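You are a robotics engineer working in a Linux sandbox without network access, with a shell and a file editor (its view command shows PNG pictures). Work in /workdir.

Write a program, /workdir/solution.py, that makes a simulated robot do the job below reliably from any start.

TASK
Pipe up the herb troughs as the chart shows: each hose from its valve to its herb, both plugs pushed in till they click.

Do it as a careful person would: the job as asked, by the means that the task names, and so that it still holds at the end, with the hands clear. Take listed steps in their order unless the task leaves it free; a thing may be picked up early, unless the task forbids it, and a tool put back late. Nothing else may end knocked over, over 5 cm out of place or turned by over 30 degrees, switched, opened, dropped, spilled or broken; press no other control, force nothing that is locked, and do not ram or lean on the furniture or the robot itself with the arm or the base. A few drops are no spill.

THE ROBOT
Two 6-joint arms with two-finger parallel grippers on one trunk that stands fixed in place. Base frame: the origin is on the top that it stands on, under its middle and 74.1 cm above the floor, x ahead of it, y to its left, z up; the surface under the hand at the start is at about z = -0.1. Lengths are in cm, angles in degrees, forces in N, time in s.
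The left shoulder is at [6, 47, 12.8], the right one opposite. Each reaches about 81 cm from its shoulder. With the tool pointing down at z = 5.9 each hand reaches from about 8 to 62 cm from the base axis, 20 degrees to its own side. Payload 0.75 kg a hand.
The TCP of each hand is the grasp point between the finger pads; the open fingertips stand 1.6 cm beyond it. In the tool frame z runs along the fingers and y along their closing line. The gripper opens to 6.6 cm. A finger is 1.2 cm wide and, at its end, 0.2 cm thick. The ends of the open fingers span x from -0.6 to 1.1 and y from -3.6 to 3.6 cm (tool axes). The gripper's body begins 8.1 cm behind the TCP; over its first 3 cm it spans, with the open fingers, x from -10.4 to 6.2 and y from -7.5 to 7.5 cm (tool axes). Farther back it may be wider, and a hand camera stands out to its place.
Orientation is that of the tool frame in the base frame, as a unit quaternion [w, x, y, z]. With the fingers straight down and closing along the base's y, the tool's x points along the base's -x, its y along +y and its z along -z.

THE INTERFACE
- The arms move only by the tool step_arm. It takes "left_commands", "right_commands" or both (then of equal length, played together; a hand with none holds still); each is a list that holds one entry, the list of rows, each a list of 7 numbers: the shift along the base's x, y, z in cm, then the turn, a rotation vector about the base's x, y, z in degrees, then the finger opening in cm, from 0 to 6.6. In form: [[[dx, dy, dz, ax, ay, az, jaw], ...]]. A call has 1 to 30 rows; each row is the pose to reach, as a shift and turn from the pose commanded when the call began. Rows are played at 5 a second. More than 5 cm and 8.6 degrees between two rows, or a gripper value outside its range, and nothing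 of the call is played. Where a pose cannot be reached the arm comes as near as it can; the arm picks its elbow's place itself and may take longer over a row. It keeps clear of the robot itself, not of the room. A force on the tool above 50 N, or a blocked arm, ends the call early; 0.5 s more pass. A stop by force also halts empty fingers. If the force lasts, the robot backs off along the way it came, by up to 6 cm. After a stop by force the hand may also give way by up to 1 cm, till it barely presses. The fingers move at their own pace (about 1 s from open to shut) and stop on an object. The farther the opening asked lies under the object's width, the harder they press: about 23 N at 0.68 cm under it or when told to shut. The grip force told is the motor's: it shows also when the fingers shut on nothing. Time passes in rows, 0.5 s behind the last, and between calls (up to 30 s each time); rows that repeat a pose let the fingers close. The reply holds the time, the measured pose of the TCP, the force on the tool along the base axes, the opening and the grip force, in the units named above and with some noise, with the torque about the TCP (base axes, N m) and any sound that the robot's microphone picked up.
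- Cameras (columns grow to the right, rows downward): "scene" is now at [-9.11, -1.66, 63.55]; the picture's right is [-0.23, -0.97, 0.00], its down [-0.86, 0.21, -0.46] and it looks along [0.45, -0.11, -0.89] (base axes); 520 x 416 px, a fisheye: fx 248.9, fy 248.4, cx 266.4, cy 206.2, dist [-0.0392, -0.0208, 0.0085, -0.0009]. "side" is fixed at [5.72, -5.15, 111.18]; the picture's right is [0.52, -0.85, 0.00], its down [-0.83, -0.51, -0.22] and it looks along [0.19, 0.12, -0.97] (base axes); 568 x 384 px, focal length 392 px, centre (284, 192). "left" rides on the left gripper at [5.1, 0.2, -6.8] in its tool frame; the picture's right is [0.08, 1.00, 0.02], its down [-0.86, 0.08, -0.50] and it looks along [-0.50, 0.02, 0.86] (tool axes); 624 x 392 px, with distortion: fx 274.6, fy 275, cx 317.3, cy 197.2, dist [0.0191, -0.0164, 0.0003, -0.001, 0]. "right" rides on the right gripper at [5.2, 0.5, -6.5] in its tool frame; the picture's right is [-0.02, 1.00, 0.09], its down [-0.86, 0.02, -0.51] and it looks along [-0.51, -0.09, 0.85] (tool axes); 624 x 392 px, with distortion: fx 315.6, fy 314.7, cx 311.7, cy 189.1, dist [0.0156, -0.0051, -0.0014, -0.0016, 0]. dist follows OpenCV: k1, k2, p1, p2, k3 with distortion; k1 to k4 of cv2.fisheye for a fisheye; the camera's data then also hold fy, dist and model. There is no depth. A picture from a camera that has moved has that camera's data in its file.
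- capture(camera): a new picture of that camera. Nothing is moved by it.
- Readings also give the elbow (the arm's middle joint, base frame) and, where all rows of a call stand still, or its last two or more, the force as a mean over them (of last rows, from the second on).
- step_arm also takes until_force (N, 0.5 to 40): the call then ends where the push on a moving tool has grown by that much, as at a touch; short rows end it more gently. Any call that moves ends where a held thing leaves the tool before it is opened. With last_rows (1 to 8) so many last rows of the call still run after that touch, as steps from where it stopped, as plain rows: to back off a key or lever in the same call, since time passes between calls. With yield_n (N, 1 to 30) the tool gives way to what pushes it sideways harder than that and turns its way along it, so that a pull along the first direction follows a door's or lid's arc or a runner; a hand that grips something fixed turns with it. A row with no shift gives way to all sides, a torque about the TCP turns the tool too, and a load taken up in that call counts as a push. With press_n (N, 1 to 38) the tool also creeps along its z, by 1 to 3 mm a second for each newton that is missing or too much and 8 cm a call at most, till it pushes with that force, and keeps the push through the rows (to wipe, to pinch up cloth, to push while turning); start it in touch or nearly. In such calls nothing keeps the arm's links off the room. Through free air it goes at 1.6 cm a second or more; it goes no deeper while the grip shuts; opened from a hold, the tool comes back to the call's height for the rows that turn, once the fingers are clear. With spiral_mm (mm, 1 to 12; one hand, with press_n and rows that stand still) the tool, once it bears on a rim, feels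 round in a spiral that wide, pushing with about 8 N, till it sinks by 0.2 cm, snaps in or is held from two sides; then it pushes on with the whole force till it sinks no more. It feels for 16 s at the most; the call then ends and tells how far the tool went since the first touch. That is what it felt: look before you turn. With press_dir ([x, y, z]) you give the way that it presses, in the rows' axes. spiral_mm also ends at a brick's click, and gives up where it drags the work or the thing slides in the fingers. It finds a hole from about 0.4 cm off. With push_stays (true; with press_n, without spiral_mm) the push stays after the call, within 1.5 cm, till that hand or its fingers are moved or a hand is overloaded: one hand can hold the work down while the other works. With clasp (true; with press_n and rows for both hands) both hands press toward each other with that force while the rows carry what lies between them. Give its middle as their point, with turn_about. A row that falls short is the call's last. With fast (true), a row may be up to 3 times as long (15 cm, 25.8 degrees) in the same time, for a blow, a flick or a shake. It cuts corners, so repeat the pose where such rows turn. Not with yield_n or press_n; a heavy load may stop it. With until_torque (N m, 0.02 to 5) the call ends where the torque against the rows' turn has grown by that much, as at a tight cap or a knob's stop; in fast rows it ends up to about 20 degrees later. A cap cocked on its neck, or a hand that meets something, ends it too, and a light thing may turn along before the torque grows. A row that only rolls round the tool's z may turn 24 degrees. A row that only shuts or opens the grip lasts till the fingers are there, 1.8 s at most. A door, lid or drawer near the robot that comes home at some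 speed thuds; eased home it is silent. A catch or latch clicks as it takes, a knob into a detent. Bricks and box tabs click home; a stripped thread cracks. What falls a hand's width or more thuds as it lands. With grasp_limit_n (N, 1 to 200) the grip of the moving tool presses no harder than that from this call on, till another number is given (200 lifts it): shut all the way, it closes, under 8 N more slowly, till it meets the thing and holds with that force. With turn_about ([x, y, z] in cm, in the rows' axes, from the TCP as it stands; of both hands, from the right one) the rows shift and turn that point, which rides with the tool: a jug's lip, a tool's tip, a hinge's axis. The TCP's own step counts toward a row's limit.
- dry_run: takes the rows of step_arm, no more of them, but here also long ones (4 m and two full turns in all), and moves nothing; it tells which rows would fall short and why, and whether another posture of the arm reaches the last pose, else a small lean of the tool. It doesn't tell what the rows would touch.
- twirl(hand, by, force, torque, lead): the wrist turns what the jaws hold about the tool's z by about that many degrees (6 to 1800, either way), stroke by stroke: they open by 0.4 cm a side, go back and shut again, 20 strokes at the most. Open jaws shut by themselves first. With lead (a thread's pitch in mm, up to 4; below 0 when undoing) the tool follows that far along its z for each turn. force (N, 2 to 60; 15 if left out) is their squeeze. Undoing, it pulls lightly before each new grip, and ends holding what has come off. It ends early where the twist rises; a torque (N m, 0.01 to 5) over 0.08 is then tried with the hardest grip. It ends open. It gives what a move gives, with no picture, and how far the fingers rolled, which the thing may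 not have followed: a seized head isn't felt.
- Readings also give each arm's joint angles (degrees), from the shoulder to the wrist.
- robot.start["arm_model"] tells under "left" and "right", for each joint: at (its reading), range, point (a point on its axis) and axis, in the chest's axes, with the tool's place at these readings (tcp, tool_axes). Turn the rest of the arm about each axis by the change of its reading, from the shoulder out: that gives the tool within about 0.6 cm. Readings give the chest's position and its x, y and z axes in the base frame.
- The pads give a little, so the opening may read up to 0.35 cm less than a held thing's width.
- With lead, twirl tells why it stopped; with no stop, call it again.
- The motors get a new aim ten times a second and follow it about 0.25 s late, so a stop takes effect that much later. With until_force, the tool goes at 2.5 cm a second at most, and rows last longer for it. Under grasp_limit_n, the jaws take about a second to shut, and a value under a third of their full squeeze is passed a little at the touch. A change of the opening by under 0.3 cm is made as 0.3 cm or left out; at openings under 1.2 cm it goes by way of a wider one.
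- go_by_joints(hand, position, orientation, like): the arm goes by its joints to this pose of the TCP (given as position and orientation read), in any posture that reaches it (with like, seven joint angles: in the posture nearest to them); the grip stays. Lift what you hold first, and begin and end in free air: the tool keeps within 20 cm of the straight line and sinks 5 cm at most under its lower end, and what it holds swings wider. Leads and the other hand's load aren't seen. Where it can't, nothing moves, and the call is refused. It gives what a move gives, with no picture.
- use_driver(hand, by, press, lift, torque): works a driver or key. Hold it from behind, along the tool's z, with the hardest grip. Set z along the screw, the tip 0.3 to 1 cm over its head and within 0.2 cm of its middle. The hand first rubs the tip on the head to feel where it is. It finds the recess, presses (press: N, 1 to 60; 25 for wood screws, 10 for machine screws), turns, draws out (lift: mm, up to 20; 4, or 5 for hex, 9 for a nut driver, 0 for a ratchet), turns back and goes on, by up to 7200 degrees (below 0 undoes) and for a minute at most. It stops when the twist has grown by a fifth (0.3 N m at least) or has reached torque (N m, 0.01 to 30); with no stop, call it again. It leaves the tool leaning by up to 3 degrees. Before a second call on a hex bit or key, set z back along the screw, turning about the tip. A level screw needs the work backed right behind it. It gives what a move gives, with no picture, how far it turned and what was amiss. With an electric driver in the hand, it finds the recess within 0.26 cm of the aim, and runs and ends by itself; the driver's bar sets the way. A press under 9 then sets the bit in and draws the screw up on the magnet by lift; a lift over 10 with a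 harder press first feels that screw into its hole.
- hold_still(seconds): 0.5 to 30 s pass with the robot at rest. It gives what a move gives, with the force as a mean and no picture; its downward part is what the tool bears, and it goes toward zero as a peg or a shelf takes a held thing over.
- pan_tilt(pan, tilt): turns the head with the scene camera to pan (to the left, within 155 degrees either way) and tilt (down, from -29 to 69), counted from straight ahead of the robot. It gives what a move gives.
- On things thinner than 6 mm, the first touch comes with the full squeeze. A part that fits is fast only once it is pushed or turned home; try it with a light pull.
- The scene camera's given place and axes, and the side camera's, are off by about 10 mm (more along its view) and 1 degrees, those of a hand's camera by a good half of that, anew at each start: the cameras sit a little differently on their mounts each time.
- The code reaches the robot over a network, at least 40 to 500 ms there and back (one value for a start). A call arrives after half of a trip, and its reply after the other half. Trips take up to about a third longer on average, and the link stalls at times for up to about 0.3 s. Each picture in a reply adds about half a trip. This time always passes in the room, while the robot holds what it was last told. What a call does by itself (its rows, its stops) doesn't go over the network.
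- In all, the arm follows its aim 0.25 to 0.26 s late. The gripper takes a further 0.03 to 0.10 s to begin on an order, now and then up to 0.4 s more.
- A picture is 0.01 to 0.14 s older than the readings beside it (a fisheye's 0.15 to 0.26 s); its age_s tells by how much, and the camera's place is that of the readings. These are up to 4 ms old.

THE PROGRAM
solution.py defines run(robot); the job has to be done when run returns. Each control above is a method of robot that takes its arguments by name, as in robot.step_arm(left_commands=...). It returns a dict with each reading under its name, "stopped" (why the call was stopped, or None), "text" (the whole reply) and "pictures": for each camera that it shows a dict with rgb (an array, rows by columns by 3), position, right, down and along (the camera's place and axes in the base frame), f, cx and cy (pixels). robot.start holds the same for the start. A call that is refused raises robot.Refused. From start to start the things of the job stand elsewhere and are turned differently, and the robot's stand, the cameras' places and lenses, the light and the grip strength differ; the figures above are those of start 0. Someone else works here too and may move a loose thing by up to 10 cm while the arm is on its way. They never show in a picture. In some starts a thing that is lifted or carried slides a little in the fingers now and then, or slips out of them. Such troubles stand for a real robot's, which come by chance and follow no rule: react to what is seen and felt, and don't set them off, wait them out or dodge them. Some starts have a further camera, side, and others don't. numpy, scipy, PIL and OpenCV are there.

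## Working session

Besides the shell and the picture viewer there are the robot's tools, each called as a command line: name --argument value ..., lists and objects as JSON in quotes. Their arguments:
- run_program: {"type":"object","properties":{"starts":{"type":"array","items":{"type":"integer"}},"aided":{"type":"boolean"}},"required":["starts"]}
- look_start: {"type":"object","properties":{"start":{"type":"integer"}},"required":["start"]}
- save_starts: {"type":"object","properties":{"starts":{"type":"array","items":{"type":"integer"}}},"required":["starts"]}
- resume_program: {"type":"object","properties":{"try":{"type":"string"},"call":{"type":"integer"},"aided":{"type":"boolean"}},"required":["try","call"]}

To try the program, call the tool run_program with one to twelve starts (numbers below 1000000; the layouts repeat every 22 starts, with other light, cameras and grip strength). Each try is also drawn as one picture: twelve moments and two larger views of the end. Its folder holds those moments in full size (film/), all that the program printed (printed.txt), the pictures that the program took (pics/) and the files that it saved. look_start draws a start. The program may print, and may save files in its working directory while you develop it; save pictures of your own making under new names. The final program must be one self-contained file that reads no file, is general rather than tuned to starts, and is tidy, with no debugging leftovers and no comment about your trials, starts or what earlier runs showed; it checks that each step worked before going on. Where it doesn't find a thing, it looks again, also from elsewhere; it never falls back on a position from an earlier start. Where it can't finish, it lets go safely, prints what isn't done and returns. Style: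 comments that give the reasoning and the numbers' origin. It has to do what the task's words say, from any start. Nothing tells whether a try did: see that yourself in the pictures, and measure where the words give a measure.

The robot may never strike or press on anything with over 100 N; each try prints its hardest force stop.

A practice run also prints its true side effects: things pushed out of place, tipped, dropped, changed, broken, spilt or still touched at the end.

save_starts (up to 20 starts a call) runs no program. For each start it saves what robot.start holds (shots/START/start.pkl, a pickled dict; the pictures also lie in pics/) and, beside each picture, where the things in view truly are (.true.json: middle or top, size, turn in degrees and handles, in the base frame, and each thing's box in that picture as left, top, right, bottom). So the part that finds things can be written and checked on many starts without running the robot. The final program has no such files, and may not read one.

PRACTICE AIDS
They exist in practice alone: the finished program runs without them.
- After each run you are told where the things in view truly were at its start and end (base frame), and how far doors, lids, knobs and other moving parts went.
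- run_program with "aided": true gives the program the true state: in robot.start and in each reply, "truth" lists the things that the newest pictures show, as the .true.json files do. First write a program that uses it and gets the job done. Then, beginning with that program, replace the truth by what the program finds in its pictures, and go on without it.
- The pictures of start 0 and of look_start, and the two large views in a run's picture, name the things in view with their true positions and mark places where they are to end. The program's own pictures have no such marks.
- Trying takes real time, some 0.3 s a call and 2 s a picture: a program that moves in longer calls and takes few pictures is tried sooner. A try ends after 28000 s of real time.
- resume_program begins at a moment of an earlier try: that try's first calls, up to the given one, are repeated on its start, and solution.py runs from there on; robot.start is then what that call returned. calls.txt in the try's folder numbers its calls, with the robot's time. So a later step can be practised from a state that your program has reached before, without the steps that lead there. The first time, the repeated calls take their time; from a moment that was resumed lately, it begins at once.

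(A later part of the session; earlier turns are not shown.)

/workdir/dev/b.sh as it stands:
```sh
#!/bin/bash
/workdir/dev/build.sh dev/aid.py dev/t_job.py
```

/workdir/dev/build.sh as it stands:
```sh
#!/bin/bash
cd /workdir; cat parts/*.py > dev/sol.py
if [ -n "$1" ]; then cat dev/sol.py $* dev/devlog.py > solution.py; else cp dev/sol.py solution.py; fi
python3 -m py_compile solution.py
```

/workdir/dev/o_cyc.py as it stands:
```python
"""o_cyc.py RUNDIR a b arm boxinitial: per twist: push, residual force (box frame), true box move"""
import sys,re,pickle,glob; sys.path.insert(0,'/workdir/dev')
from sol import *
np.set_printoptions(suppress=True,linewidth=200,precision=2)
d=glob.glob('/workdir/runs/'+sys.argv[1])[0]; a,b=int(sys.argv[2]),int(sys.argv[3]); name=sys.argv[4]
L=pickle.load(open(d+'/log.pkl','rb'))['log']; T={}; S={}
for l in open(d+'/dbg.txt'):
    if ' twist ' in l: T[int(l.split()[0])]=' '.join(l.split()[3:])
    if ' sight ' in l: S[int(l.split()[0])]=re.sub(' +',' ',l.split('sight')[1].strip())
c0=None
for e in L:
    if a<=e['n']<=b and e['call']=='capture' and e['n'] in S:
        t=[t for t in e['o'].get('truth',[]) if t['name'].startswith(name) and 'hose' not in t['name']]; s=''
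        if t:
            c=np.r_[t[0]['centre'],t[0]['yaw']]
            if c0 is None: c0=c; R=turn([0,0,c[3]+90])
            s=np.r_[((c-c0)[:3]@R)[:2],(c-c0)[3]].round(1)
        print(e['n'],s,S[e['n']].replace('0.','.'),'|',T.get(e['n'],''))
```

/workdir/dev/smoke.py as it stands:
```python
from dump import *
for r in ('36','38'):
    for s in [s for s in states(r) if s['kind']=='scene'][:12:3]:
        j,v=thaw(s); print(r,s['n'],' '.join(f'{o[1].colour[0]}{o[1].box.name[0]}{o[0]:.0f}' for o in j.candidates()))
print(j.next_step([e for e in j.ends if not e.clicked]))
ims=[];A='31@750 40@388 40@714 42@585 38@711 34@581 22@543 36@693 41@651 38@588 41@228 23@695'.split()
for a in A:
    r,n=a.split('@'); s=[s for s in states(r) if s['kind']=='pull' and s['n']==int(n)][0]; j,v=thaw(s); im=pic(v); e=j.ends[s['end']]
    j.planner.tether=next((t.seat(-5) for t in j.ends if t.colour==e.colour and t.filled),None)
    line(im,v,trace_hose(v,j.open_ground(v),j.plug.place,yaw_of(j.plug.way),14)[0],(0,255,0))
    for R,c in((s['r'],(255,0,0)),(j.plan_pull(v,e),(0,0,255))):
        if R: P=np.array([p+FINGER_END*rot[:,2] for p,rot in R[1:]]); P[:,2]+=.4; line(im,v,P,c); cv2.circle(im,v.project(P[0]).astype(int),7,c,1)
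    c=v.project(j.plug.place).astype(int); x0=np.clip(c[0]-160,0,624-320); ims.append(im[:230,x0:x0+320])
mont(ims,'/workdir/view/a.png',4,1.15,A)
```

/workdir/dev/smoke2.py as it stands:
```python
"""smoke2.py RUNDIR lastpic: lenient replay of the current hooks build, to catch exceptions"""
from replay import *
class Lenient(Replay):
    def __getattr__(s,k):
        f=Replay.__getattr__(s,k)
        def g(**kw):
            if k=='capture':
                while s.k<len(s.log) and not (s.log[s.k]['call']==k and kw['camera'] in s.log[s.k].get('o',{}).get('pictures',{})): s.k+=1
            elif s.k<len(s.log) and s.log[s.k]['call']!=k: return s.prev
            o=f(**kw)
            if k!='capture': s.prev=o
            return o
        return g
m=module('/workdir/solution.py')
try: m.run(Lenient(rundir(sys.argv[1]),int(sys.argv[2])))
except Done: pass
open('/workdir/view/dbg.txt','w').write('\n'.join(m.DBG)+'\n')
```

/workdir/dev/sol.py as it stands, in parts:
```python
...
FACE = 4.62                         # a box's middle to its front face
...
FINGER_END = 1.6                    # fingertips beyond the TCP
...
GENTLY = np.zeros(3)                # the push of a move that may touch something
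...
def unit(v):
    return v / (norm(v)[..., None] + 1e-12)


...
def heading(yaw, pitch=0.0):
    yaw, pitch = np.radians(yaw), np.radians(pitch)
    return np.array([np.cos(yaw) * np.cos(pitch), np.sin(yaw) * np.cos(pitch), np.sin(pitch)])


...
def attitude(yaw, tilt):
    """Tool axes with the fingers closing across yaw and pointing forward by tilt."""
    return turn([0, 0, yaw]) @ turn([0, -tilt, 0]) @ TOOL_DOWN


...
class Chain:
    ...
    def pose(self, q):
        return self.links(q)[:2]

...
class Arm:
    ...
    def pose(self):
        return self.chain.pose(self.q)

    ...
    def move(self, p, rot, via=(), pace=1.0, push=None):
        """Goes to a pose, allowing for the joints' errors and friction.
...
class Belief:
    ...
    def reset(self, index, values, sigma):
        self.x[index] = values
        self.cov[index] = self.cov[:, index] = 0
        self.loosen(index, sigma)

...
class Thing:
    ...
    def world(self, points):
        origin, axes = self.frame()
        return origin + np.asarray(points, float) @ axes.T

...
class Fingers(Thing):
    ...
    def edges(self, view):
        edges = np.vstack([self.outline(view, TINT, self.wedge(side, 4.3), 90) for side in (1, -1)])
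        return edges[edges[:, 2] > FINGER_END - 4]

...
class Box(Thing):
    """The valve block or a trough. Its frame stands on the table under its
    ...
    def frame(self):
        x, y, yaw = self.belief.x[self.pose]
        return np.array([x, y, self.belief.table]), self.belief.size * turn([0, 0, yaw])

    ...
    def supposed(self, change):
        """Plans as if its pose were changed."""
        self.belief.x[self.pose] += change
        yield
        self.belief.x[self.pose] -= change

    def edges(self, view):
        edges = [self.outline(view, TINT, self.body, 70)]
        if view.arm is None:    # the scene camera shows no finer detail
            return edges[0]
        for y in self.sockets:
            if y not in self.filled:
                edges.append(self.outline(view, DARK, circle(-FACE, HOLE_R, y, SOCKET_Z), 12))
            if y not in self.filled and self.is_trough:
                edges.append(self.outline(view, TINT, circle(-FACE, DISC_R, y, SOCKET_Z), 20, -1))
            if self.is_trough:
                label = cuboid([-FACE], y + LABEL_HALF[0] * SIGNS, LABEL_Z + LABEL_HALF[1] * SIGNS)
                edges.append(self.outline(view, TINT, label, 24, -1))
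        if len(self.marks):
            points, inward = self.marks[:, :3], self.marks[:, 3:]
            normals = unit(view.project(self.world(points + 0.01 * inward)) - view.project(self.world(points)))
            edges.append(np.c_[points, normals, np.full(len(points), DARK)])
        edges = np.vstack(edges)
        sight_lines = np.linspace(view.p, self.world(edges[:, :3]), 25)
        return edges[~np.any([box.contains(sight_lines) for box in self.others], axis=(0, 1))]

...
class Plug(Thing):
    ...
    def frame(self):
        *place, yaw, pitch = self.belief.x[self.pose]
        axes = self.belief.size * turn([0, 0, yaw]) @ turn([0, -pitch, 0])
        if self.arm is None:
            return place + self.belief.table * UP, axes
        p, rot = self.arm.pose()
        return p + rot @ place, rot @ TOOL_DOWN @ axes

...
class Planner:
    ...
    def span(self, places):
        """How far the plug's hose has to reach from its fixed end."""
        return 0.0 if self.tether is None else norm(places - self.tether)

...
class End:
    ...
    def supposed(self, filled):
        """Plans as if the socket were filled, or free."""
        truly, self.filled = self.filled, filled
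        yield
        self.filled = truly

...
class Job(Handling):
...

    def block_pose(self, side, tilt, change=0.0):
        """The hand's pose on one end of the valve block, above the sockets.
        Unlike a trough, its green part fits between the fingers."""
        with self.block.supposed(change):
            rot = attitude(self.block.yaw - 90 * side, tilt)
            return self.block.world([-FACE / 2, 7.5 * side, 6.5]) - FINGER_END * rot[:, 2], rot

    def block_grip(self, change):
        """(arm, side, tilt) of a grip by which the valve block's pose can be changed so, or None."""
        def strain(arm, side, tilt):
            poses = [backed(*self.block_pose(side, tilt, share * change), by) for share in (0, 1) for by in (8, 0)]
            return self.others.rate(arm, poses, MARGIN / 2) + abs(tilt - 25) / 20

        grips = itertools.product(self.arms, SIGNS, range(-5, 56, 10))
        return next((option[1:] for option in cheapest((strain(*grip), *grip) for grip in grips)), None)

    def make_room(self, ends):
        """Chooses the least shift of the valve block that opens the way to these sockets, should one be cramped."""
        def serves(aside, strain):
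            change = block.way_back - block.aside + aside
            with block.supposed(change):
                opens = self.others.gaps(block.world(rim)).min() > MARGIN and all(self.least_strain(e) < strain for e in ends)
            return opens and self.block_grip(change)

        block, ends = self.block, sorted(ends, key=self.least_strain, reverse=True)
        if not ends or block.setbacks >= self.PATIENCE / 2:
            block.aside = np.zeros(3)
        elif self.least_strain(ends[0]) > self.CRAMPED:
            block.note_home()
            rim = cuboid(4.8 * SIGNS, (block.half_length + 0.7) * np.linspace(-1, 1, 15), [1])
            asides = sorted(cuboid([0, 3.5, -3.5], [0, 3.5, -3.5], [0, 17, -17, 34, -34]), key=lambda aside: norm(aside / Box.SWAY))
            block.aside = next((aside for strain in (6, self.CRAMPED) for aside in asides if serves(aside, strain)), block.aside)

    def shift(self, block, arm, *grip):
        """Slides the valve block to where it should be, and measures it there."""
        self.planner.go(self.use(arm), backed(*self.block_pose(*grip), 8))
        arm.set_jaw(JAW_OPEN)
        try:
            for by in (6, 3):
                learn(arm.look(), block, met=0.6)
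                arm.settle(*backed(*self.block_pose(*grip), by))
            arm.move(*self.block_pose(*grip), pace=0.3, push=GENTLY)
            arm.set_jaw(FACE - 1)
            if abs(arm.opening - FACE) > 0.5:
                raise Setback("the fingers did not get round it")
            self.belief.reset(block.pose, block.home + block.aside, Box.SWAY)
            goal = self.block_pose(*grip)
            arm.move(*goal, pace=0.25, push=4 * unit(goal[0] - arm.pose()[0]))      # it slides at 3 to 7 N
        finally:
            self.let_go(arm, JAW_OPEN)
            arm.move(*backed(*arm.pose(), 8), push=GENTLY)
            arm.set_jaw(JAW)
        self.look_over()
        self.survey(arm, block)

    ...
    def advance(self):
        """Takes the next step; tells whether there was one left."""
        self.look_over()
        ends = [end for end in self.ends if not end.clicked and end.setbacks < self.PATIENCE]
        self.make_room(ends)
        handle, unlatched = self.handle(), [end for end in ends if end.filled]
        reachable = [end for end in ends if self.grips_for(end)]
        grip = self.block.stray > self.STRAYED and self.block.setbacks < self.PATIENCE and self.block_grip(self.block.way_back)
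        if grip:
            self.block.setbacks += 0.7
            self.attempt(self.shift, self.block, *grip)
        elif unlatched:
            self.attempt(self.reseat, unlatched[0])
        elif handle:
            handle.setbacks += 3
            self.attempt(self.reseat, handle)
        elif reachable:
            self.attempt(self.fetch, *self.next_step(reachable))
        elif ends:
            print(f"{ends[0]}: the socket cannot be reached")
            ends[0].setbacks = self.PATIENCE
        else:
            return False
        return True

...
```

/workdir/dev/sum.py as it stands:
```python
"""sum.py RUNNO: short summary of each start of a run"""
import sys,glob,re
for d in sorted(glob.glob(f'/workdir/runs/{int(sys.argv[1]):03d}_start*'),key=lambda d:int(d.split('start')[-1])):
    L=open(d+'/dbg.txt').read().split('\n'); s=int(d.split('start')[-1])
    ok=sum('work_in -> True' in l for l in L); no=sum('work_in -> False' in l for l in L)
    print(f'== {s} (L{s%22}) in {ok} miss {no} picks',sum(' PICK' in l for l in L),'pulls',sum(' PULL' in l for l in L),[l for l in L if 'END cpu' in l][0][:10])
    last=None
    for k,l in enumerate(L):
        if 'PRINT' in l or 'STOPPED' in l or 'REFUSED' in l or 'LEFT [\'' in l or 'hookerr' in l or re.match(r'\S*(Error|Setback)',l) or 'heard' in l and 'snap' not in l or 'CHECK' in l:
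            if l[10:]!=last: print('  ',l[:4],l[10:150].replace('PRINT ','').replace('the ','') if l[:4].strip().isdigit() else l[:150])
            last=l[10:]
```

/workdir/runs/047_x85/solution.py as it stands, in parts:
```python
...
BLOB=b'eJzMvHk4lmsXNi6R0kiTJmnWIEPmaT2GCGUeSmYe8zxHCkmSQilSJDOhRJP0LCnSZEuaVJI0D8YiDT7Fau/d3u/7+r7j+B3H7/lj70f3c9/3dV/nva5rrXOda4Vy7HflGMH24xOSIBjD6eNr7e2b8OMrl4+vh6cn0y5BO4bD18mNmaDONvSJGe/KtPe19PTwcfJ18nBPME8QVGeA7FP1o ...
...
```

View /workdir/view/a.png

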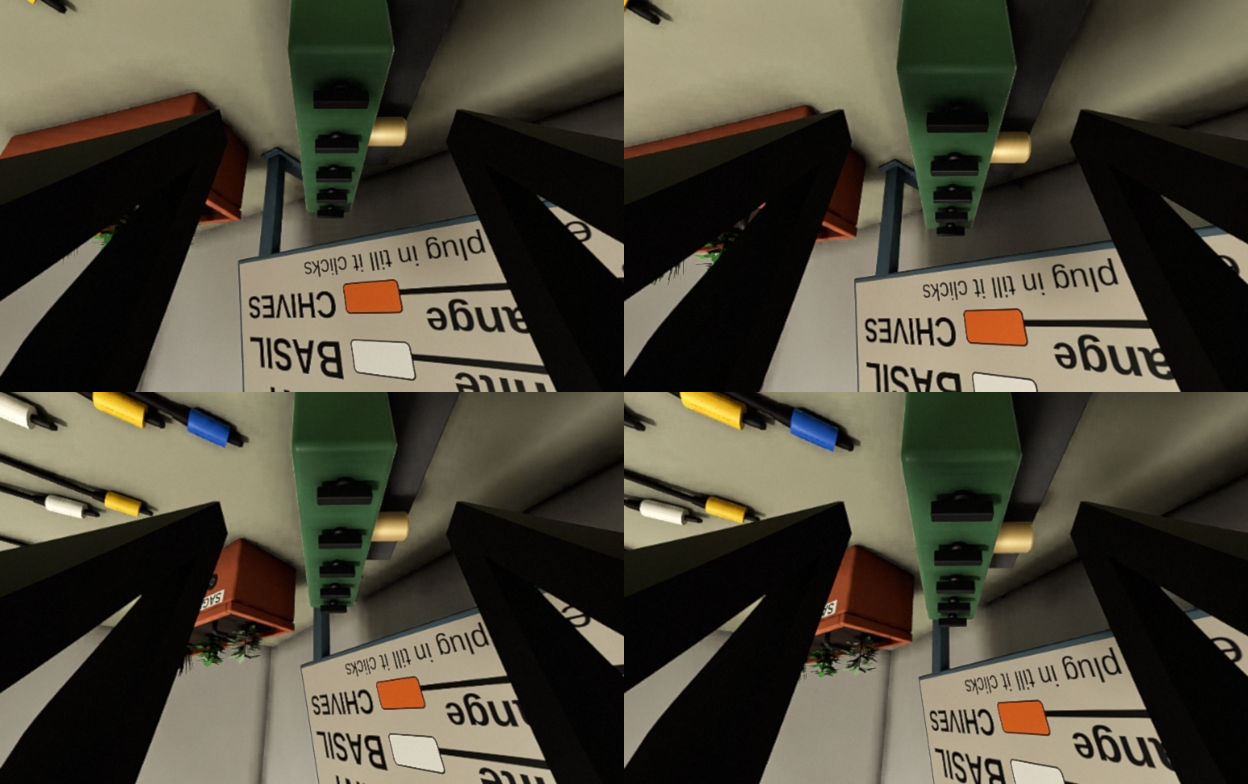

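```bash
cd /workdir; python3 - <<'E'
import sys; sys.path.insert(0,'/workdir/dev'); from ed import *
sub(40,'''        if view.arm is None:    # the scene camera shows no finer detail
            return edges[0]''','''        # The scene camera shows no finer detail, and none shows from behind the face.
        if view.arm is None or (view.p - self.frame()[0]) @ heading(self.yaw) > -FACE:
            return edges[0]''')
span(60,'    def block_pose(','    def block_grip(','''    def block_pose(self, side, tilt, change=(0, 0, 0)):
        """The hand's pose on one end of the valve block, above the sockets; unlike a trough, its
        green part fits between the fingers. Wrist and jaws give, so it lags their turn by 11 degrees."""
        with self.block.supposed(change):
            rot = attitude(self.block.yaw - 90 * side + np.clip(change[2], -11, 11), tilt)
            return self.block.world([-FACE / 2, 7.5 * side, 6.5]) - FINGER_END * rot[:, 2], rot

''')
sub(60,'''            self.belief.reset(block.pose, block.home + block.aside, Box.SWAY)
            goal = self.block_pose(*grip)
            arm.move(*goal, pace=0.25, push=4 * unit(goal[0] - arm.pose()[0]))      # it slides at 3 to 7 N
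''','''            arm.move(*self.block_pose(*grip, block.way_back), pace=0.25, push=GENTLY)
            self.belief.reset(block.pose, block.home + block.aside, Box.SWAY)
''')
sub(60,'''        """Chooses the least shift of the valve block that opens the way to these sockets, should one be cramped."""''',
'''        """Should one of these sockets be cramped, chooses the least shift of
        the valve block that opens the way to all. Tells whether it chose one."""''')
sub(60,'''            block.aside = next((aside for strain in (6, self.CRAMPED) for aside in asides if serves(aside, strain)), block.aside)
''','''            for strain, aside in itertools.product((6, self.CRAMPED), asides):
                if serves(aside, strain):
                    block.aside = aside
                    return True
        return False
''')
sub(60,'''        self.make_room(ends)
        handle''','''        misplaced = self.make_room(ends) or self.block.stray > self.STRAYED
        grip = misplaced and self.block.setbacks < self.PATIENCE and self.block_grip(self.block.way_back)
        handle''')
sub(60,'''        grip = self.block.stray > self.STRAYED and self.block.setbacks < self.PATIENCE and self.block_grip(self.block.way_back)
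''','')
E
dev/build.sh; cd dev; python3 smoke.py 2>&1 | tail -4; ./b.sh; python3 smoke2.py 040_start53 70 2>&1 | tail -3; tail -5 ../view/dbg.txt | cut -c1-200; cp -r ../parts parts_048
```

```text
38 223 bv27 ov35 ol39 rs39 rv40 wl63 wv77
38 339 rs36 ov36 ol38 wl63 wv76
38 507 ov26 wl49
(<sol.End object at 0x7fb5d540e720>, array([ 31.94, -27.28,   0.36]), <sol.Arm object at 0x7fb5d540b200>)
 183   366      moveerr l [-0.58 -0.07 -0.4 ] dq [ 0.31 -0.42  1.27 -0.49 -0.59  0.76] q [  1.   1. 123.  19.  31. -36.]
 184   366       fit p67 Plug ok 0.98/61 z0.8 err [ 0.59  0.08 -0.06] yaw -0 pitch -2/0
 186   369       fit p68 Plug ok 0.98/62 z1.0 err [0.48 0.13 0.01] yaw -0 pitch -2/0
 188   371       fit p69 Plug ok 1.00/57 z0.5 err [0.43 0.11 0.03] yaw -0 pitch -2/0
 193   378       fit p70 Plug ok 0.98/57 z0.4 err [0.39 0.12 0.04] yaw -0 pitch -2/0
```

```bash
cd /workdir; ls runs | tail -2; ls -d dev/parts_*; dev/b.sh; wc -c solution.py; grep -c "BLOB" solution.py; grep -n "1450" dev/devlog.py | cut -c1-160
```

```text
046_x71
047_x85
dev/parts_023
dev/parts_025
dev/parts_032
dev/parts_034
dev/parts_037
dev/parts_040
dev/parts_043
dev/parts_048
121457 solution.py
0
14:            if s.n>1450: raise RuntimeError('call cap')
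```

run_program --starts '[93,81,105,107,88,71]' --aided true

```text
start 93: the program ran to its end; ended at 1443 s after 842 calls; force stops 0; side effects: none; picture: runs/048_start93/film.png
truly, at the start (base frame, cm): drip hose with red plugs middle [28.3, 27.2, 0.2]; red hose plug middle [39.6, 34.3, 0.6], turned -66.0 degrees; red hose plug middle [37.8, 29.1, 0.6], turned -42.0 degrees; drip hose with blue plugs middle [23.7, 13.6, 0.2]; blue hose plug middle [34.0, 18.0, 0.6], turned -101.0 degrees; blue hose plug middle [36.7, 11.1, 0.6], turned -77.0 degrees; drip hose with yellow plugs middle [26.4, -6.3, 0.2]; yellow hose plug middle [36.4, 2.1, 0.6], turned -78.0 degrees; yellow hose plug middle [39.7, -11.2, 0.6], turned -91.0 degrees; drip hose with white plugs middle [22.4, -24.1, 0.2]; white hose plug middle [31.2, -15.8, 0.6], turned -76.0 degrees; white hose plug middle [35.9, -25.2, 0.6], turned -75.0 degrees; drip hose with orange plugs middle [31.2, -34.7, 0.2]; orange hose plug middle [42.0, -33.0, 0.6], turned -115.0 degrees; orange hose plug middle [43.5, -40.4, 0.6], turned -97.0 degrees; short herb trough middle [48.6, 24.0, 6.3], turned -84.0 degrees
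truly, at the end (base frame, cm): drip hose with red plugs middle [32.5, 13.0, 2.2]; red hose plug middle [43.0, 19.0, 4.5], turned -84.0 degrees; red hose plug middle [44.8, 8.8, 4.4], turned -84.0 degrees; drip hose with blue plugs middle [34.1, 12.6, 2.7]; blue hose plug middle [42.2, 27.6, 4.4], turned -82.0 degrees; blue hose plug middle [45.5, 1.2, 4.5], turned -87.0 degrees; drip hose with yellow plugs middle [34.2, -10.3, 2.1]; yellow hose plug middle [45.1, 4.9, 4.5], turned -83.0 degrees; yellow hose plug middle [39.2, -23.4, 4.5], turned -50.0 degrees; drip hose with white plugs middle [36.4, -17.6, 2.1]; white hose plug middle [45.8, -2.7, 4.5], turned -83.0 degrees; white hose plug middle [44.3, -29.2, 4.5], turned -50.0 degrees; drip hose with orange plugs middle [39.8, -23.3, 2.3]; orange hose plug middle [46.1, -6.6, 4.5], turned -83.0 degrees; orange hose plug middle [49.4, -34.8, 4.5], turned -51.0 degrees; long herb trough middle [48.9, -25.2, 6.5], turned -48.0 degrees

start 81: the program ran to its end; ended at 1697 s after 926 calls; force stops 0; side effects: none; picture: runs/048_start81/film.png
truly, at the start (base frame, cm): drip hose with red plugs middle [12.6, 23.3, 0.3]; red hose plug middle [20.6, 34.6, 0.5], turned -55.0 degrees; red hose plug middle [24.6, 24.0, 0.6], turned -57.0 degrees; drip hose with blue plugs middle [23.2, 23.7, 0.2]; blue hose plug middle [34.3, 30.1, 0.5], turned -84.0 degrees; blue hose plug middle [35.4, 19.8, 0.5], turned -84.0 degrees; drip hose with yellow plugs middle [23.7, 11.6, 0.2]; yellow hose plug middle [36.6, 12.1, 0.5], turned -113.0 degrees; yellow hose plug middle [33.3, 4.8, 0.5], turned -97.0 degrees; drip hose with white plugs middle [21.5, -14.2, 0.2]; white hose plug middle [31.1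, -5.1, 0.5], turned -68.0 degrees; white hose plug middle [33.6, -14.2, 0.5], turned -64.0 degrees; drip hose with orange plugs middle [26.8, -36.7, 0.2]; orange hose plug middle [33.7, -29.3, 0.5], turned -69.0 degrees; orange hose plug middle [37.5, -29.4, 0.5], turned -40.0 degrees; short herb trough middle [48.3, 29.3, 6.0], turned -41.0 degrees
truly, at the end (base frame, cm): drip hose with red plugs middle [33.8, 13.2, 2.3]; red hose plug middle [47.5, 22.2, 4.2], turned -43.0 degrees; red hose plug middle [39.3, 10.7, 4.3], turned -53.0 degrees; drip hose with blue plugs middle [33.3, 12.0, 2.2]; blue hose plug middle [41.2, 27.6, 4.2], turned -41.0 degrees; blue hose plug middle [43.8, 4.8, 4.3], turned -56.0 degrees; drip hose with yellow plugs middle [31.6, -7.9, 1.7]; yellow hose plug middle [41.6, 7.7, 4.2], turned -52.0 degrees; yellow hose plug middle [38.9, -16.8, 4.2], turned -60.0 degrees; drip hose with white plugs middle [35.0, -12.0, 2.3]; white hose plug middle [46.0, 1.9, 4.2], turned -55.0 degrees; white hose plug middle [42.7, -23.2, 4.3], turned -60.0 degrees; drip hose with orange plugs middle [38.5, -17.9, 3.0]; orange hose plug middle [48.3, -1.2, 4.3], turned -53.0 degrees; orange hose plug middle [46.5, -29.5, 4.3], turned -61.0 degrees; short herb trough middle [48.2, 29.3, 6.0], turned -41.0 degrees

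start 105: the program ran to its end; ended at 2790 s after 1450 calls; force stops 2, the hardest at 50 N; side effects: none; picture: runs/048_start105/film.png
truly, at the start (base frame, cm): drip hose with red plugs middle [28.3, 36.9, 0.2]; red hose plug middle [39.5, 34.5, 0.5], turned -129.0 degrees; red hose plug middle [37.8, 28.6, 0.5], turned -111.0 degrees; drip hose with blue plugs middle [29.9, 14.8, 0.2]; blue hose plug middle [37.1, 26.0, 0.5], turned -58.0 degrees; blue hose plug middle [43.6, 14.0, 0.5], turned -70.0 degrees; drip hose with yellow plugs middle [26.6, -2.3, 0.2]; yellow hose plug middle [34.9, 7.6, 0.5], turned -64.0 degrees; yellow hose plug middle [39.4, -1.8, 0.5], turned -64.0 degrees; drip hose with white plugs middle [20.5, -4.3, 0.3]; white hose plug middle [32.9, -1.2, 0.6], turned -98.0 degrees; white hose plug middle [30.9, -12.6, 0.5], turned -108.0 degrees; drip hose with orange plugs middle [18.2, -15.5, 0.2]; orange hose plug middle [29.6, -15.2, 0.5], turned -119.0 degrees; orange hose plug middle [28.9, -23.4, 0.5], turned -104.0 degrees; long herb trough middle [44.3, -24.7, 6.3], turned -88.0 degrees
truly, at the end (base frame, cm): drip hose with red plugs middle [33.5, 27.8, 1.1]; red hose plug middle [45.1, 23.4, 4.3], turned -128.0 degrees; red hose plug middle [38.5, 16.0, 0.5], turned -139.0 degrees; drip hose with blue plugs middle [40.6, 13.3, 2.4]; blue hose plug middle [45.1, 28.1, 1.5], turned -67.0 degrees; blue hose plug middle [53.1, 0.6, 4.3], turned -119.0 degrees; drip hose with yellow plugs middle [25.2, -8.9, 1.2]; yellow hose plug middle [31.5, 7.1, 0.5], turned -38.0 degrees; yellow hose plug middle [38.2, -17.4, 4.3], turned -89.0 degrees; drip hose with white plugs middle [36.2, -10.6,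 1.9]; white hose plug middle [51.2, -2.8, 4.3], turned -116.0 degrees; white hose plug middle [38.5, -24.8, 4.3], turned -91.0 degrees; drip hose with orange plugs middle [35.6, -16.4, 2.9]; orange hose plug middle [49.4, -6.0, 4.3], turned -116.0 degrees; orange hose plug middle [38.7, -32.3, 4.3], turned -91.0 degrees; long herb trough middle [44.3, -24.7, 6.3], turned -88.0 degrees

start 107: the program ran to its end; ended at 2067 s after 947 calls; force stops 0; side effects: none; picture: runs/048_start107/film.png
truly, at the start (base frame, cm): drip hose with red plugs middle [24.3, 28.1, 0.0]; red hose plug middle [36.2, 35.6, 0.4], turned -78.0 degrees; red hose plug middle [35.7, 22.1, 0.4], turned -87.0 degrees; drip hose with blue plugs middle [32.5, 5.4, 0.0]; blue hose plug middle [43.5, 11.4, 0.4], turned -78.0 degrees; blue hose plug middle [44.9, 1.5, 0.4], turned -88.0 degrees; drip hose with yellow plugs middle [28.1, -5.1, 0.0]; yellow hose plug middle [40.0, 0.0, 0.4], turned -88.0 degrees; yellow hose plug middle [39.8, -10.4, 0.4], turned -91.0 degrees; drip hose with white plugs middle [22.9, -9.4, 0.2]; white hose plug middle [33.9, -4.1, 0.4], turned -92.0 degrees; white hose plug middle [35.3, -13.4, 0.4], turned -84.0 degrees; drip hose with orange plugs middle [24.1, -30.7, 0.0]; orange hose plug middle [35.4, -24.7, 0.4], turned -92.0 degrees; orange hose plug middle [36.1, -38.2, 0.4], turned -100.0 degrees; short herb trough middle [52.6, 33.4, 6.0], turned -63.0 degrees
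truly, at the end (base frame, cm): drip hose with red plugs middle [40.0, 10.3, 2.5]; red hose plug middle [49.3, 26.8, 4.2], turned -62.0 degrees; red hose plug middle [47.6, 1.9, 4.2], turned -44.0 degrees; drip hose with blue plugs middle [45.7, 13.3, 3.5]; blue hose plug middle [45.4, 34.3, 4.2], turned -58.0 degrees; blue hose plug middle [53.2, -3.1, 4.2], turned -48.0 degrees; drip hose with yellow plugs middle [38.6, -7.0, 2.0]; yellow hose plug middle [50.4, -0.7, 4.2], turned -44.0 degrees; yellow hose plug middle [48.0, -13.9, 4.2], turned -110.0 degrees; drip hose with white plugs middle [41.1, -11.3, 2.1]; white hose plug middle [56.0, -5.8, 4.2], turned -44.0 degrees; white hose plug middle [45.4, -21.1, 4.2], turned -110.0 degrees; drip hose with orange plugs middle [42.1, -14.7, 3.0]; orange hose plug middle [58.7, -8.4, 4.2], turned -46.0 degrees; orange hose plug middle [42.8, -28.2, 4.2], turned -111.0 degrees; short herb trough middle [52.6, 33.4, 6.0], turned -63.0 degrees

start 88: the program ran to its end; ended at 1341 s after 787 calls; force stops 0; side effects: none; picture: runs/048_start88/film.png
truly, at the start (base frame, cm): drip hose with red plugs middle [32.0, 39.8, 0.2]; red hose plug middle [41.0, 47.9, 0.6], turned -74.0 degrees; red hose plug middle [44.1, 41.6, 0.6], turned -50.0 degrees; drip hose with blue plugs middle [12.9, 17.9, 0.2]; blue hose plug middle [25.2, 15.7, 0.6], turned -122.0 degrees; blue hose plug middle [19.5, 6.4, 0.6], turned -144.0 degrees; drip hose with yellow plugs middle [24.1, -12.9, 0.2]; yellow hose plug middle [34.0, -5.9, 0.6], turned -77.0 degrees; yellow hose plug middle [36.7, -13.4, 0.6], turned -77.0 degrees; drip hose with white plugs middle [18.3, -4.1, 0.4]; white hose plug middle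 [31.1, -4.5, 1.8], turned -102.0 degrees; white hose plug middle [27.6, -4.8, 0.6], turned -65.0 degrees; drip hose with orange plugs middle [18.0, -26.6, 0.2]; orange hose plug middle [32.3, -25.2, 0.6], turned -123.0 degrees; orange hose plug middle [23.2, -39.7, 0.6], turned -120.0 degrees; short herb trough middle [42.9, 21.0, 6.1], turned -151.0 degrees
truly, at the end (base frame, cm): drip hose with red plugs middle [32.0, 16.5, 3.7]; red hose plug middle [44.1, 7.5, 4.4], turned -109.0 degrees; red hose plug middle [36.3, 24.0, 4.4], turned -148.0 degrees; drip hose with blue plugs middle [35.3, 17.5, 2.0]; blue hose plug middle [43.6, 28.1, 4.4], turned -148.0 degrees; blue hose plug middle [41.8, 0.4, 4.4], turned -110.0 degrees; drip hose with yellow plugs middle [32.5, -9.6, 2.2]; yellow hose plug middle [42.9, 3.8, 4.4], turned -105.0 degrees; yellow hose plug middle [38.1, -24.0, 4.4], turned -66.0 degrees; drip hose with white plugs middle [32.2, -17.0, 2.5]; white hose plug middle [40.5, -3.3, 4.4], turned -106.0 degrees; white hose plug middle [41.4, -30.7, 4.4], turned -66.0 degrees; drip hose with orange plugs middle [34.6, -23.0, 3.5]; orange hose plug middle [39.3, -6.9, 4.4], turned -105.0 degrees; orange hose plug middle [44.7, -37.5, 4.4], turned -66.0 degrees; long herb trough middle [46.8, -28.2, 6.4], turned -64.0 degrees

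start 71: the program ran to its end; ended at 3330 s after 1450 calls; force stops 3, the hardest at 50 N; side effects: none; picture: runs/048_start71/film.png
truly, at the start (base frame, cm): drip hose with red plugs middle [28.2, 27.2, 0.2]; red hose plug middle [39.4, 34.1, 0.6], turned -67.0 degrees; red hose plug middle [38.4, 28.7, 0.6], turned -48.0 degrees; drip hose with blue plugs middle [23.8, 13.7, 0.2]; blue hose plug middle [34.1, 18.8, 0.6], turned -97.0 degrees; blue hose plug middle [36.6, 11.3, 0.6], turned -76.0 degrees; drip hose with yellow plugs middle [26.0, -6.0, 0.2]; yellow hose plug middle [36.6, 2.1, 0.6], turned -77.0 degrees; yellow hose plug middle [38.6, -10.3, 0.6], turned -85.0 degrees; drip hose with white plugs middle [22.6, -23.9, 0.2]; white hose plug middle [31.8, -15.2, 0.6], turned -73.0 degrees; white hose plug middle [35.7, -25.1, 0.6], turned -74.0 degrees; drip hose with orange plugs middle [31.5, -34.7, 0.2]; orange hose plug middle [42.9, -32.8, 0.6], turned -111.0 degrees; orange hose plug middle [43.4, -40.2, 0.6], turned -95.0 degrees; valve block middle [51.4, 1.7, 4.6], turned -85.0 degrees
truly, at the end (base frame, cm): drip hose with red plugs middle [29.3, 16.5, 1.2]; red hose plug middle [43.1, 19.0, 4.4], turned -84.0 degrees; red hose plug middle [37.7, 8.9, 0.7], turned -96.0 degrees; drip hose with blue plugs middle [34.3, 13.3, 2.3]; blue hose plug middle [42.2, 27.6, 4.5], turned -82.0 degrees; blue hose plug middle [45.7, 1.2, 4.4], turned -87.0 degrees; drip hose with yellow plugs middle [26.9, -13.3, 0.5]; yellow hose plug middle [28.8, 5.4, 0.6], turned -27.0 degrees; yellow hose plug middle [37.4, -29.6, 1.0], turned -139.0 degrees; drip hose with white plugs middle [36.1, -16.8, 2.5]; white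 hose plug middle [45.9, -2.7, 4.5], turned -86.0 degrees; white hose plug middle [44.3, -29.2, 4.4], turned -50.0 degrees; drip hose with orange plugs middle [39.8, -22.7, 2.1]; orange hose plug middle [46.0, -6.5, 4.5], turned -86.0 degrees; orange hose plug middle [49.4, -34.9, 4.5], turned -50.0 degrees; valve block middle [51.8, 1.5, 4.6], turned -88.0 degrees
```

```bash
cd /workdir; python3 dev/sum.py 048 | grep -v "CHECK draw" | cut -c1-230
```

```text
== 71 (L5) in 9 miss 4 picks 17 pulls 4 1451  3330
    381  yellow plug at long trough: plug is not to be seen in fingers
    510  STOPPED stopped in row 3 (left hand): force on tool passed its limit at 50 N (readings are from after stop); commanded 
    510  red plug at valve block: left arm stopped in row 3 (left hand): force on tool passed its limit at 50 N (readi
    717  red plug at valve block: plug is not to be seen in fingers
    720  red plug at valve block: plug is stuck short of click
    723   CONNECT red plug at valve block 7.62 CHECK reseat
    725  CHECK depth red plug at valve block 0.54
    806  red plug at valve block: plug has to be put in anew
    812   CONNECT white plug at valve block -3.81 CHECK reseat
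    842  CHECK shift [0. 0. 0.] [-3.24  1.03 12.69] right -1.00 25
    868  CHECK shifted [-0.23  1.14 -0.91] err [-0.79 -0.42 -0.2  -0.92] size 1.012/1.006
    888  blue plug at short trough: another hose has got between fingers
    995  blue plug at valve block: a pose is out of left arm's reach
   1336  STOPPED stopped in row 4 (left hand): force on tool passed its limit at 50 N (readings are from after stop); commanded 
   1336  red plug at valve block: left arm stopped in row 4 (left hand): force on tool passed its limit at 50 N (readi
   1353  STOPPED stopped in row 2 (left hand): force on tool passed its limit at 50 N (readings are from after stop); commanded 
   1353  red plug at valve block: left arm stopped in row 2 (left hand): force on tool passed its limit at 50 N (readi
   1366   CONNECT blue plug at valve block 0.00 CHECK reseat
   Runt RuntimeError: call cap
== 81 (L15) in 10 miss 0 picks 10 pulls 6  926  1697
     50  CHECK shift [  0.   -3.5 -17. ] [  0.   -3.5 -17. ] left 1.00 25
     76  CHECK shifted [-0.26 -1.3  -0.95] err [ 0.08 -0.75 -0.33 -0.99] size 0.984/0.977
    875  CHECK shift [0. 0. 0.] [1.53 3.39 8.62] left 1.00 25
    898  CHECK shifted [0.97 1.3  1.08] err [ 0.25 -0.65 -0.15 -0.02] size 0.980/0.977
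    926  All hoses are connected.
== 88 (L0) in 10 miss 0 picks 11 pulls 2  787  1341
    607  orange plug at valve block: another hose has got between fingers
    787  All hoses are connected.
== 93 (L5) in 10 miss 0 picks 12 pulls 4  842  1443
    116  orange plug at valve block: right arm fell short of a pose
    359  yellow plug at long trough: another hose has got between fingers
    842  All hoses are connected.
== 105 (L17) in 7 miss 7 picks 16 pulls 10 1451  2790
     48  CHECK shift [ 0.  -3.5  0. ] [ 0.  -3.5  0. ] right -1.00 15
     74  CHECK shifted [ 0.82 -1.93 -2.37] err [ 0.15 -0.53 -0.31 -1.47] size 0.993/0.982
    565  red plug at valve block: plug does not go in
    580  CHECK shift [ 0.  -3.5 17. ] [ 1.13 -2.22 15.46] right -1.00 25
    605  CHECK shifted [ 0.22 -0.48  1.37] err [ 0.05 -0.38 -0.18 -1.2 ] size 0.990/0.982
    826  blue plug at short trough: left arm fell short of a pose
   1012  blue plug at short trough: plug does not go in
   1139  STOPPED stopped in row 5 (left hand): force on tool passed its limit at 50 N (readings are from after stop); commanded 
   1139  blue plug at short trough: left arm stopped in row 5 (left hand): force on tool passed its limit at 50 N (rea
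   1140  STOPPED stopped in row 3 (left hand): force on tool passed its limit at 50 N (readings are from after stop); commanded 
   1143     heard thud
   1151  red plug at valve block: left arm finds no free way
   1182  yellow plug at long trough: another hose has got between fingers
   Runt RuntimeError: call cap
== 107 (L19) in 10 miss 0 picks 11 pulls 3  947  2067
     48  CHECK shift [ -3.5   0.  -34. ] [ -3.5   0.  -34. ] left 1.00 25
     74  CHECK shifted [-0.84 -0.22 -1.14] err [-0.5   0.76 -0.08  1.18] size 1.007/0.997
    345  CHECK search red plug at valve block
    467  orange plug at valve block: socket cannot be reached with this grip
    474  CHECK shift [ -3.5   3.5 -34. ] [-1.01  2.95 -0.86] left 1.00 25
    498  CHECK shifted [0.42 1.1  0.49] err [-0.46  1.14  0.03  1.54] size 1.004/0.997
    891  CHECK shift [0. 0. 0.] [ 3.5  -2.53 34.48] left 1.00 25
    919  CHECK shifted [1.48 0.12 6.35] err [-0.23  1.02  0.08  1.68] size 1.003/0.997
    947  All hoses are connected.
```

```bash
cd /workdir; python3 dev/ins2.py 048 | cut -c1-200; cat dev/d.sh; python3 dev/ev.py 71 330 830 | cut -c1-190
```

```text
048 105 L17 l: w7/2 o7/2 y12/3 | s: b35/4d4[2.2]! b1/2[0.5]! b4/2[2.2]! b20/5d4[1.7]! r5/2[4.6] | v: w10/2d2 r7/2! r2/2[0.4]! r2/2! o12/3 b5/2
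048 107 L19 l: y9/2 o12/2 w10/2 | s: b12/3 r6/2 | v: b12/2 r11/3 y13/3 o6/2d2 w9/2
048 71 L5 l: o7/2 w9/4 | s: r13/4 b11/4 | v: o14/5 w16/5[0.2] r25/6d6[1.4]! r31/7d6[1.3]! r24/7d6[1.1]! b29/8d4[2.0]! b17/6d2[0.2] r27/7d6[1.9]!
048 81 L15 l: y6/2 o9/2 w7/2 | s: b11/4d2 r12/4d3 | v: y10/2[0.5] b9/3[0.4] r12/4 o7/2[1.2] w6/2[0.4]
048 88 L0 l: w5/2 y7/2 o9/2 | s: b6/2 r7/2 | v: b8/2 r6/2 w13/4 y7/2 o9/2
048 93 L5 l: o5/2 w5/2 y9/2 | s: b7/2 r12/2 | v: o9/3 w10/2 y7/2 b7/2 r11/2
#!/bin/bash
# d.sh START from to [pattern to drop]
d=$(ls -d /workdir/runs/*_start$1 | tail -1)
awk -v a=$2 -v b=$3 '$1>=a && $1<=b' $d/dbg.txt | grep -v -E "${4:-XXXX}" | sed -E 's/^ *([0-9]+) +[0-9]+ /\1 /; s/ +/ /g; s/ size [0-9.\/]+//; s/\[ /[/g; s/([^0-9])0\./\1./g; s/ fit//; s/ trough| block//; s/pitch/p/; s/yaw/y/' | cut -c1-150
71: 348True
354 yl [38 -10 1] Wp120 [0 0 2.50 1] PICK r[38 -10 1 4 2] 0 42 369CON 381!plug is not to be seen in fingers 381LAY
395 rv [38 28 1] Wp128 [0 0 0 0] PICK l[38 28 1 41 1] 0 35 410CON 503False STOPPED stopped in row 3 (left hand): the force on the tool  510!left arm stopped in row 3 (left hand): f 510LAY
524 rs [33 23 1] Wp170 [0 0 0 0] PICK l[33 23 1 26 -0] 0 35 540CON 593True
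599 rv [32 3 1] Wp196 [0 0 0 0] PICK l[32 3 1 -32 -0] 0 42 614CON 717!plug is not to be seen in fingers 717Stuck 720!plug is stuck short of click 723CON PICK l[47 9 5 -4 2] 48 806False 806!p
```

```bash
cd /workdir; python3 dev/o_cyc.py runs/048_start71 410 512 v 2>&1 | cut -c1-170 | head -50; dev/d.sh 71 495 525 "fit" | head -40
```

```text
Traceback (most recent call last):
  File "/workdir/dev/o_cyc.py", line 5, in <module>
    d=glob.glob('/workdir/runs/'+sys.argv[1])[0]; a,b=int(sys.argv[2]),int(sys.argv[3]); name=sys.argv[4]
      ~~~~~~~~~~~~~~~~~~~~~~~~~~~~~~~~~~~~~~~^^^
IndexError: list index out of range
497 sight [.6 -.02 -.02] true [.49 .08 .01] y 3 p 6
497 twist -22 d4.5 6.10
499 sight [.58 -.03 -.09] true [.48 .04 -.05] y 2 p 7
499 twist 22 d5.8 6.10
501 sight [-.09 .61 -.62] true [-.11 .82 -.43] y 4 p 26
502 sight [-.11 .61 -.59] true [-.11 .82 -.43] y 4 p 26
503 work_in -> False
505 sight [-3.4 .11 .12] true [-3.5 .26 .17] y -1 p 5
507 sight [-2.41 -.1 .15] true [-2.5 .07 .23] y 0 p 4
509 sight [-1.71 -.08 .31] true [-1.8 .04 .39] y 0 p 3
510 STOPPED stopped in row 3 (left hand): the force on the tool passed its limit at 50 N (the readings are from after the stop); the commanded pose is
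510 PRINT the red plug at the valve: the left arm stopped in row 3 (left hand): the force on the tool passed its limit at 50 N (the readings are from 
510 LAY DOWN
511 moveerr l [.51 .17 .79] dq [-.44 -1.2 .53 -.24 -.81 -1.07] q [44. 49. 45. 11. 97. 46.]
517 moveerr l [.04 -.02 .81] dq [-.08 -1.26 .6 .17 -.37 -.18] q [54. 39. 68. 13. 82. 50.]
522 moveerr l [.53 -.34 .97] dq [-.52 1.21 -2.88 1.07 1.26 -.9 ] q [21. -20. 99. -3. 91. 21.]
524 CANDS p169 yv(45,-1,20) yl(37,-30,-50) rs(33,23,30) rv(31,5,0) bv(35,11,20) bs(34,18,-10)
524 FETCH the red plug at the short [33.44 23.14 .53]
```

```bash
cd /workdir; cat dev/o_j.py; python3 dev/o_j.py runs/048_start71 500 514 left 2>&1 | cut -c1-220
```

```text
"""o_j.py RUNDIR a b arm: joints, elbow, force per call"""
import sys,pickle,glob,numpy as np
np.set_printoptions(suppress=True,linewidth=200,precision=1)
d=glob.glob('/workdir/runs/'+sys.argv[1])[0]; a,b=int(sys.argv[2]),int(sys.argv[3]); n=sys.argv[4]
for e in pickle.load(open(d+'/log.pkl','rb'))['log']:
    if a<=e['n']<=b and 'o' in e and n+'_position' in e['o'] and e['call']!='capture':
        o=e['o']; rows=e['kw'].get(n+'_commands',[[]])[0]
        print(e['n'],len(rows),np.array(o[n+'_position']),np.array(o[n+'_joint angles'])[[0,1,3,4,5,6]],'el',np.array(o[n+'_elbow']),'F',np.array(o[n+'_contact_force']).round(0),(o.get('stopped') or '')[30:80],[k for k in o if 'reach' in k])
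Traceback (most recent call last):
  File "/workdir/dev/o_j.py", line 4, in <module>
    d=glob.glob('/workdir/runs/'+sys.argv[1])[0]; a,b=int(sys.argv[2]),int(sys.argv[3]); n=sys.argv[4]
      ~~~~~~~~~~~~~~~~~~~~~~~~~~~~~~~~~~~~~~~^^^
IndexError: list index out of range
```

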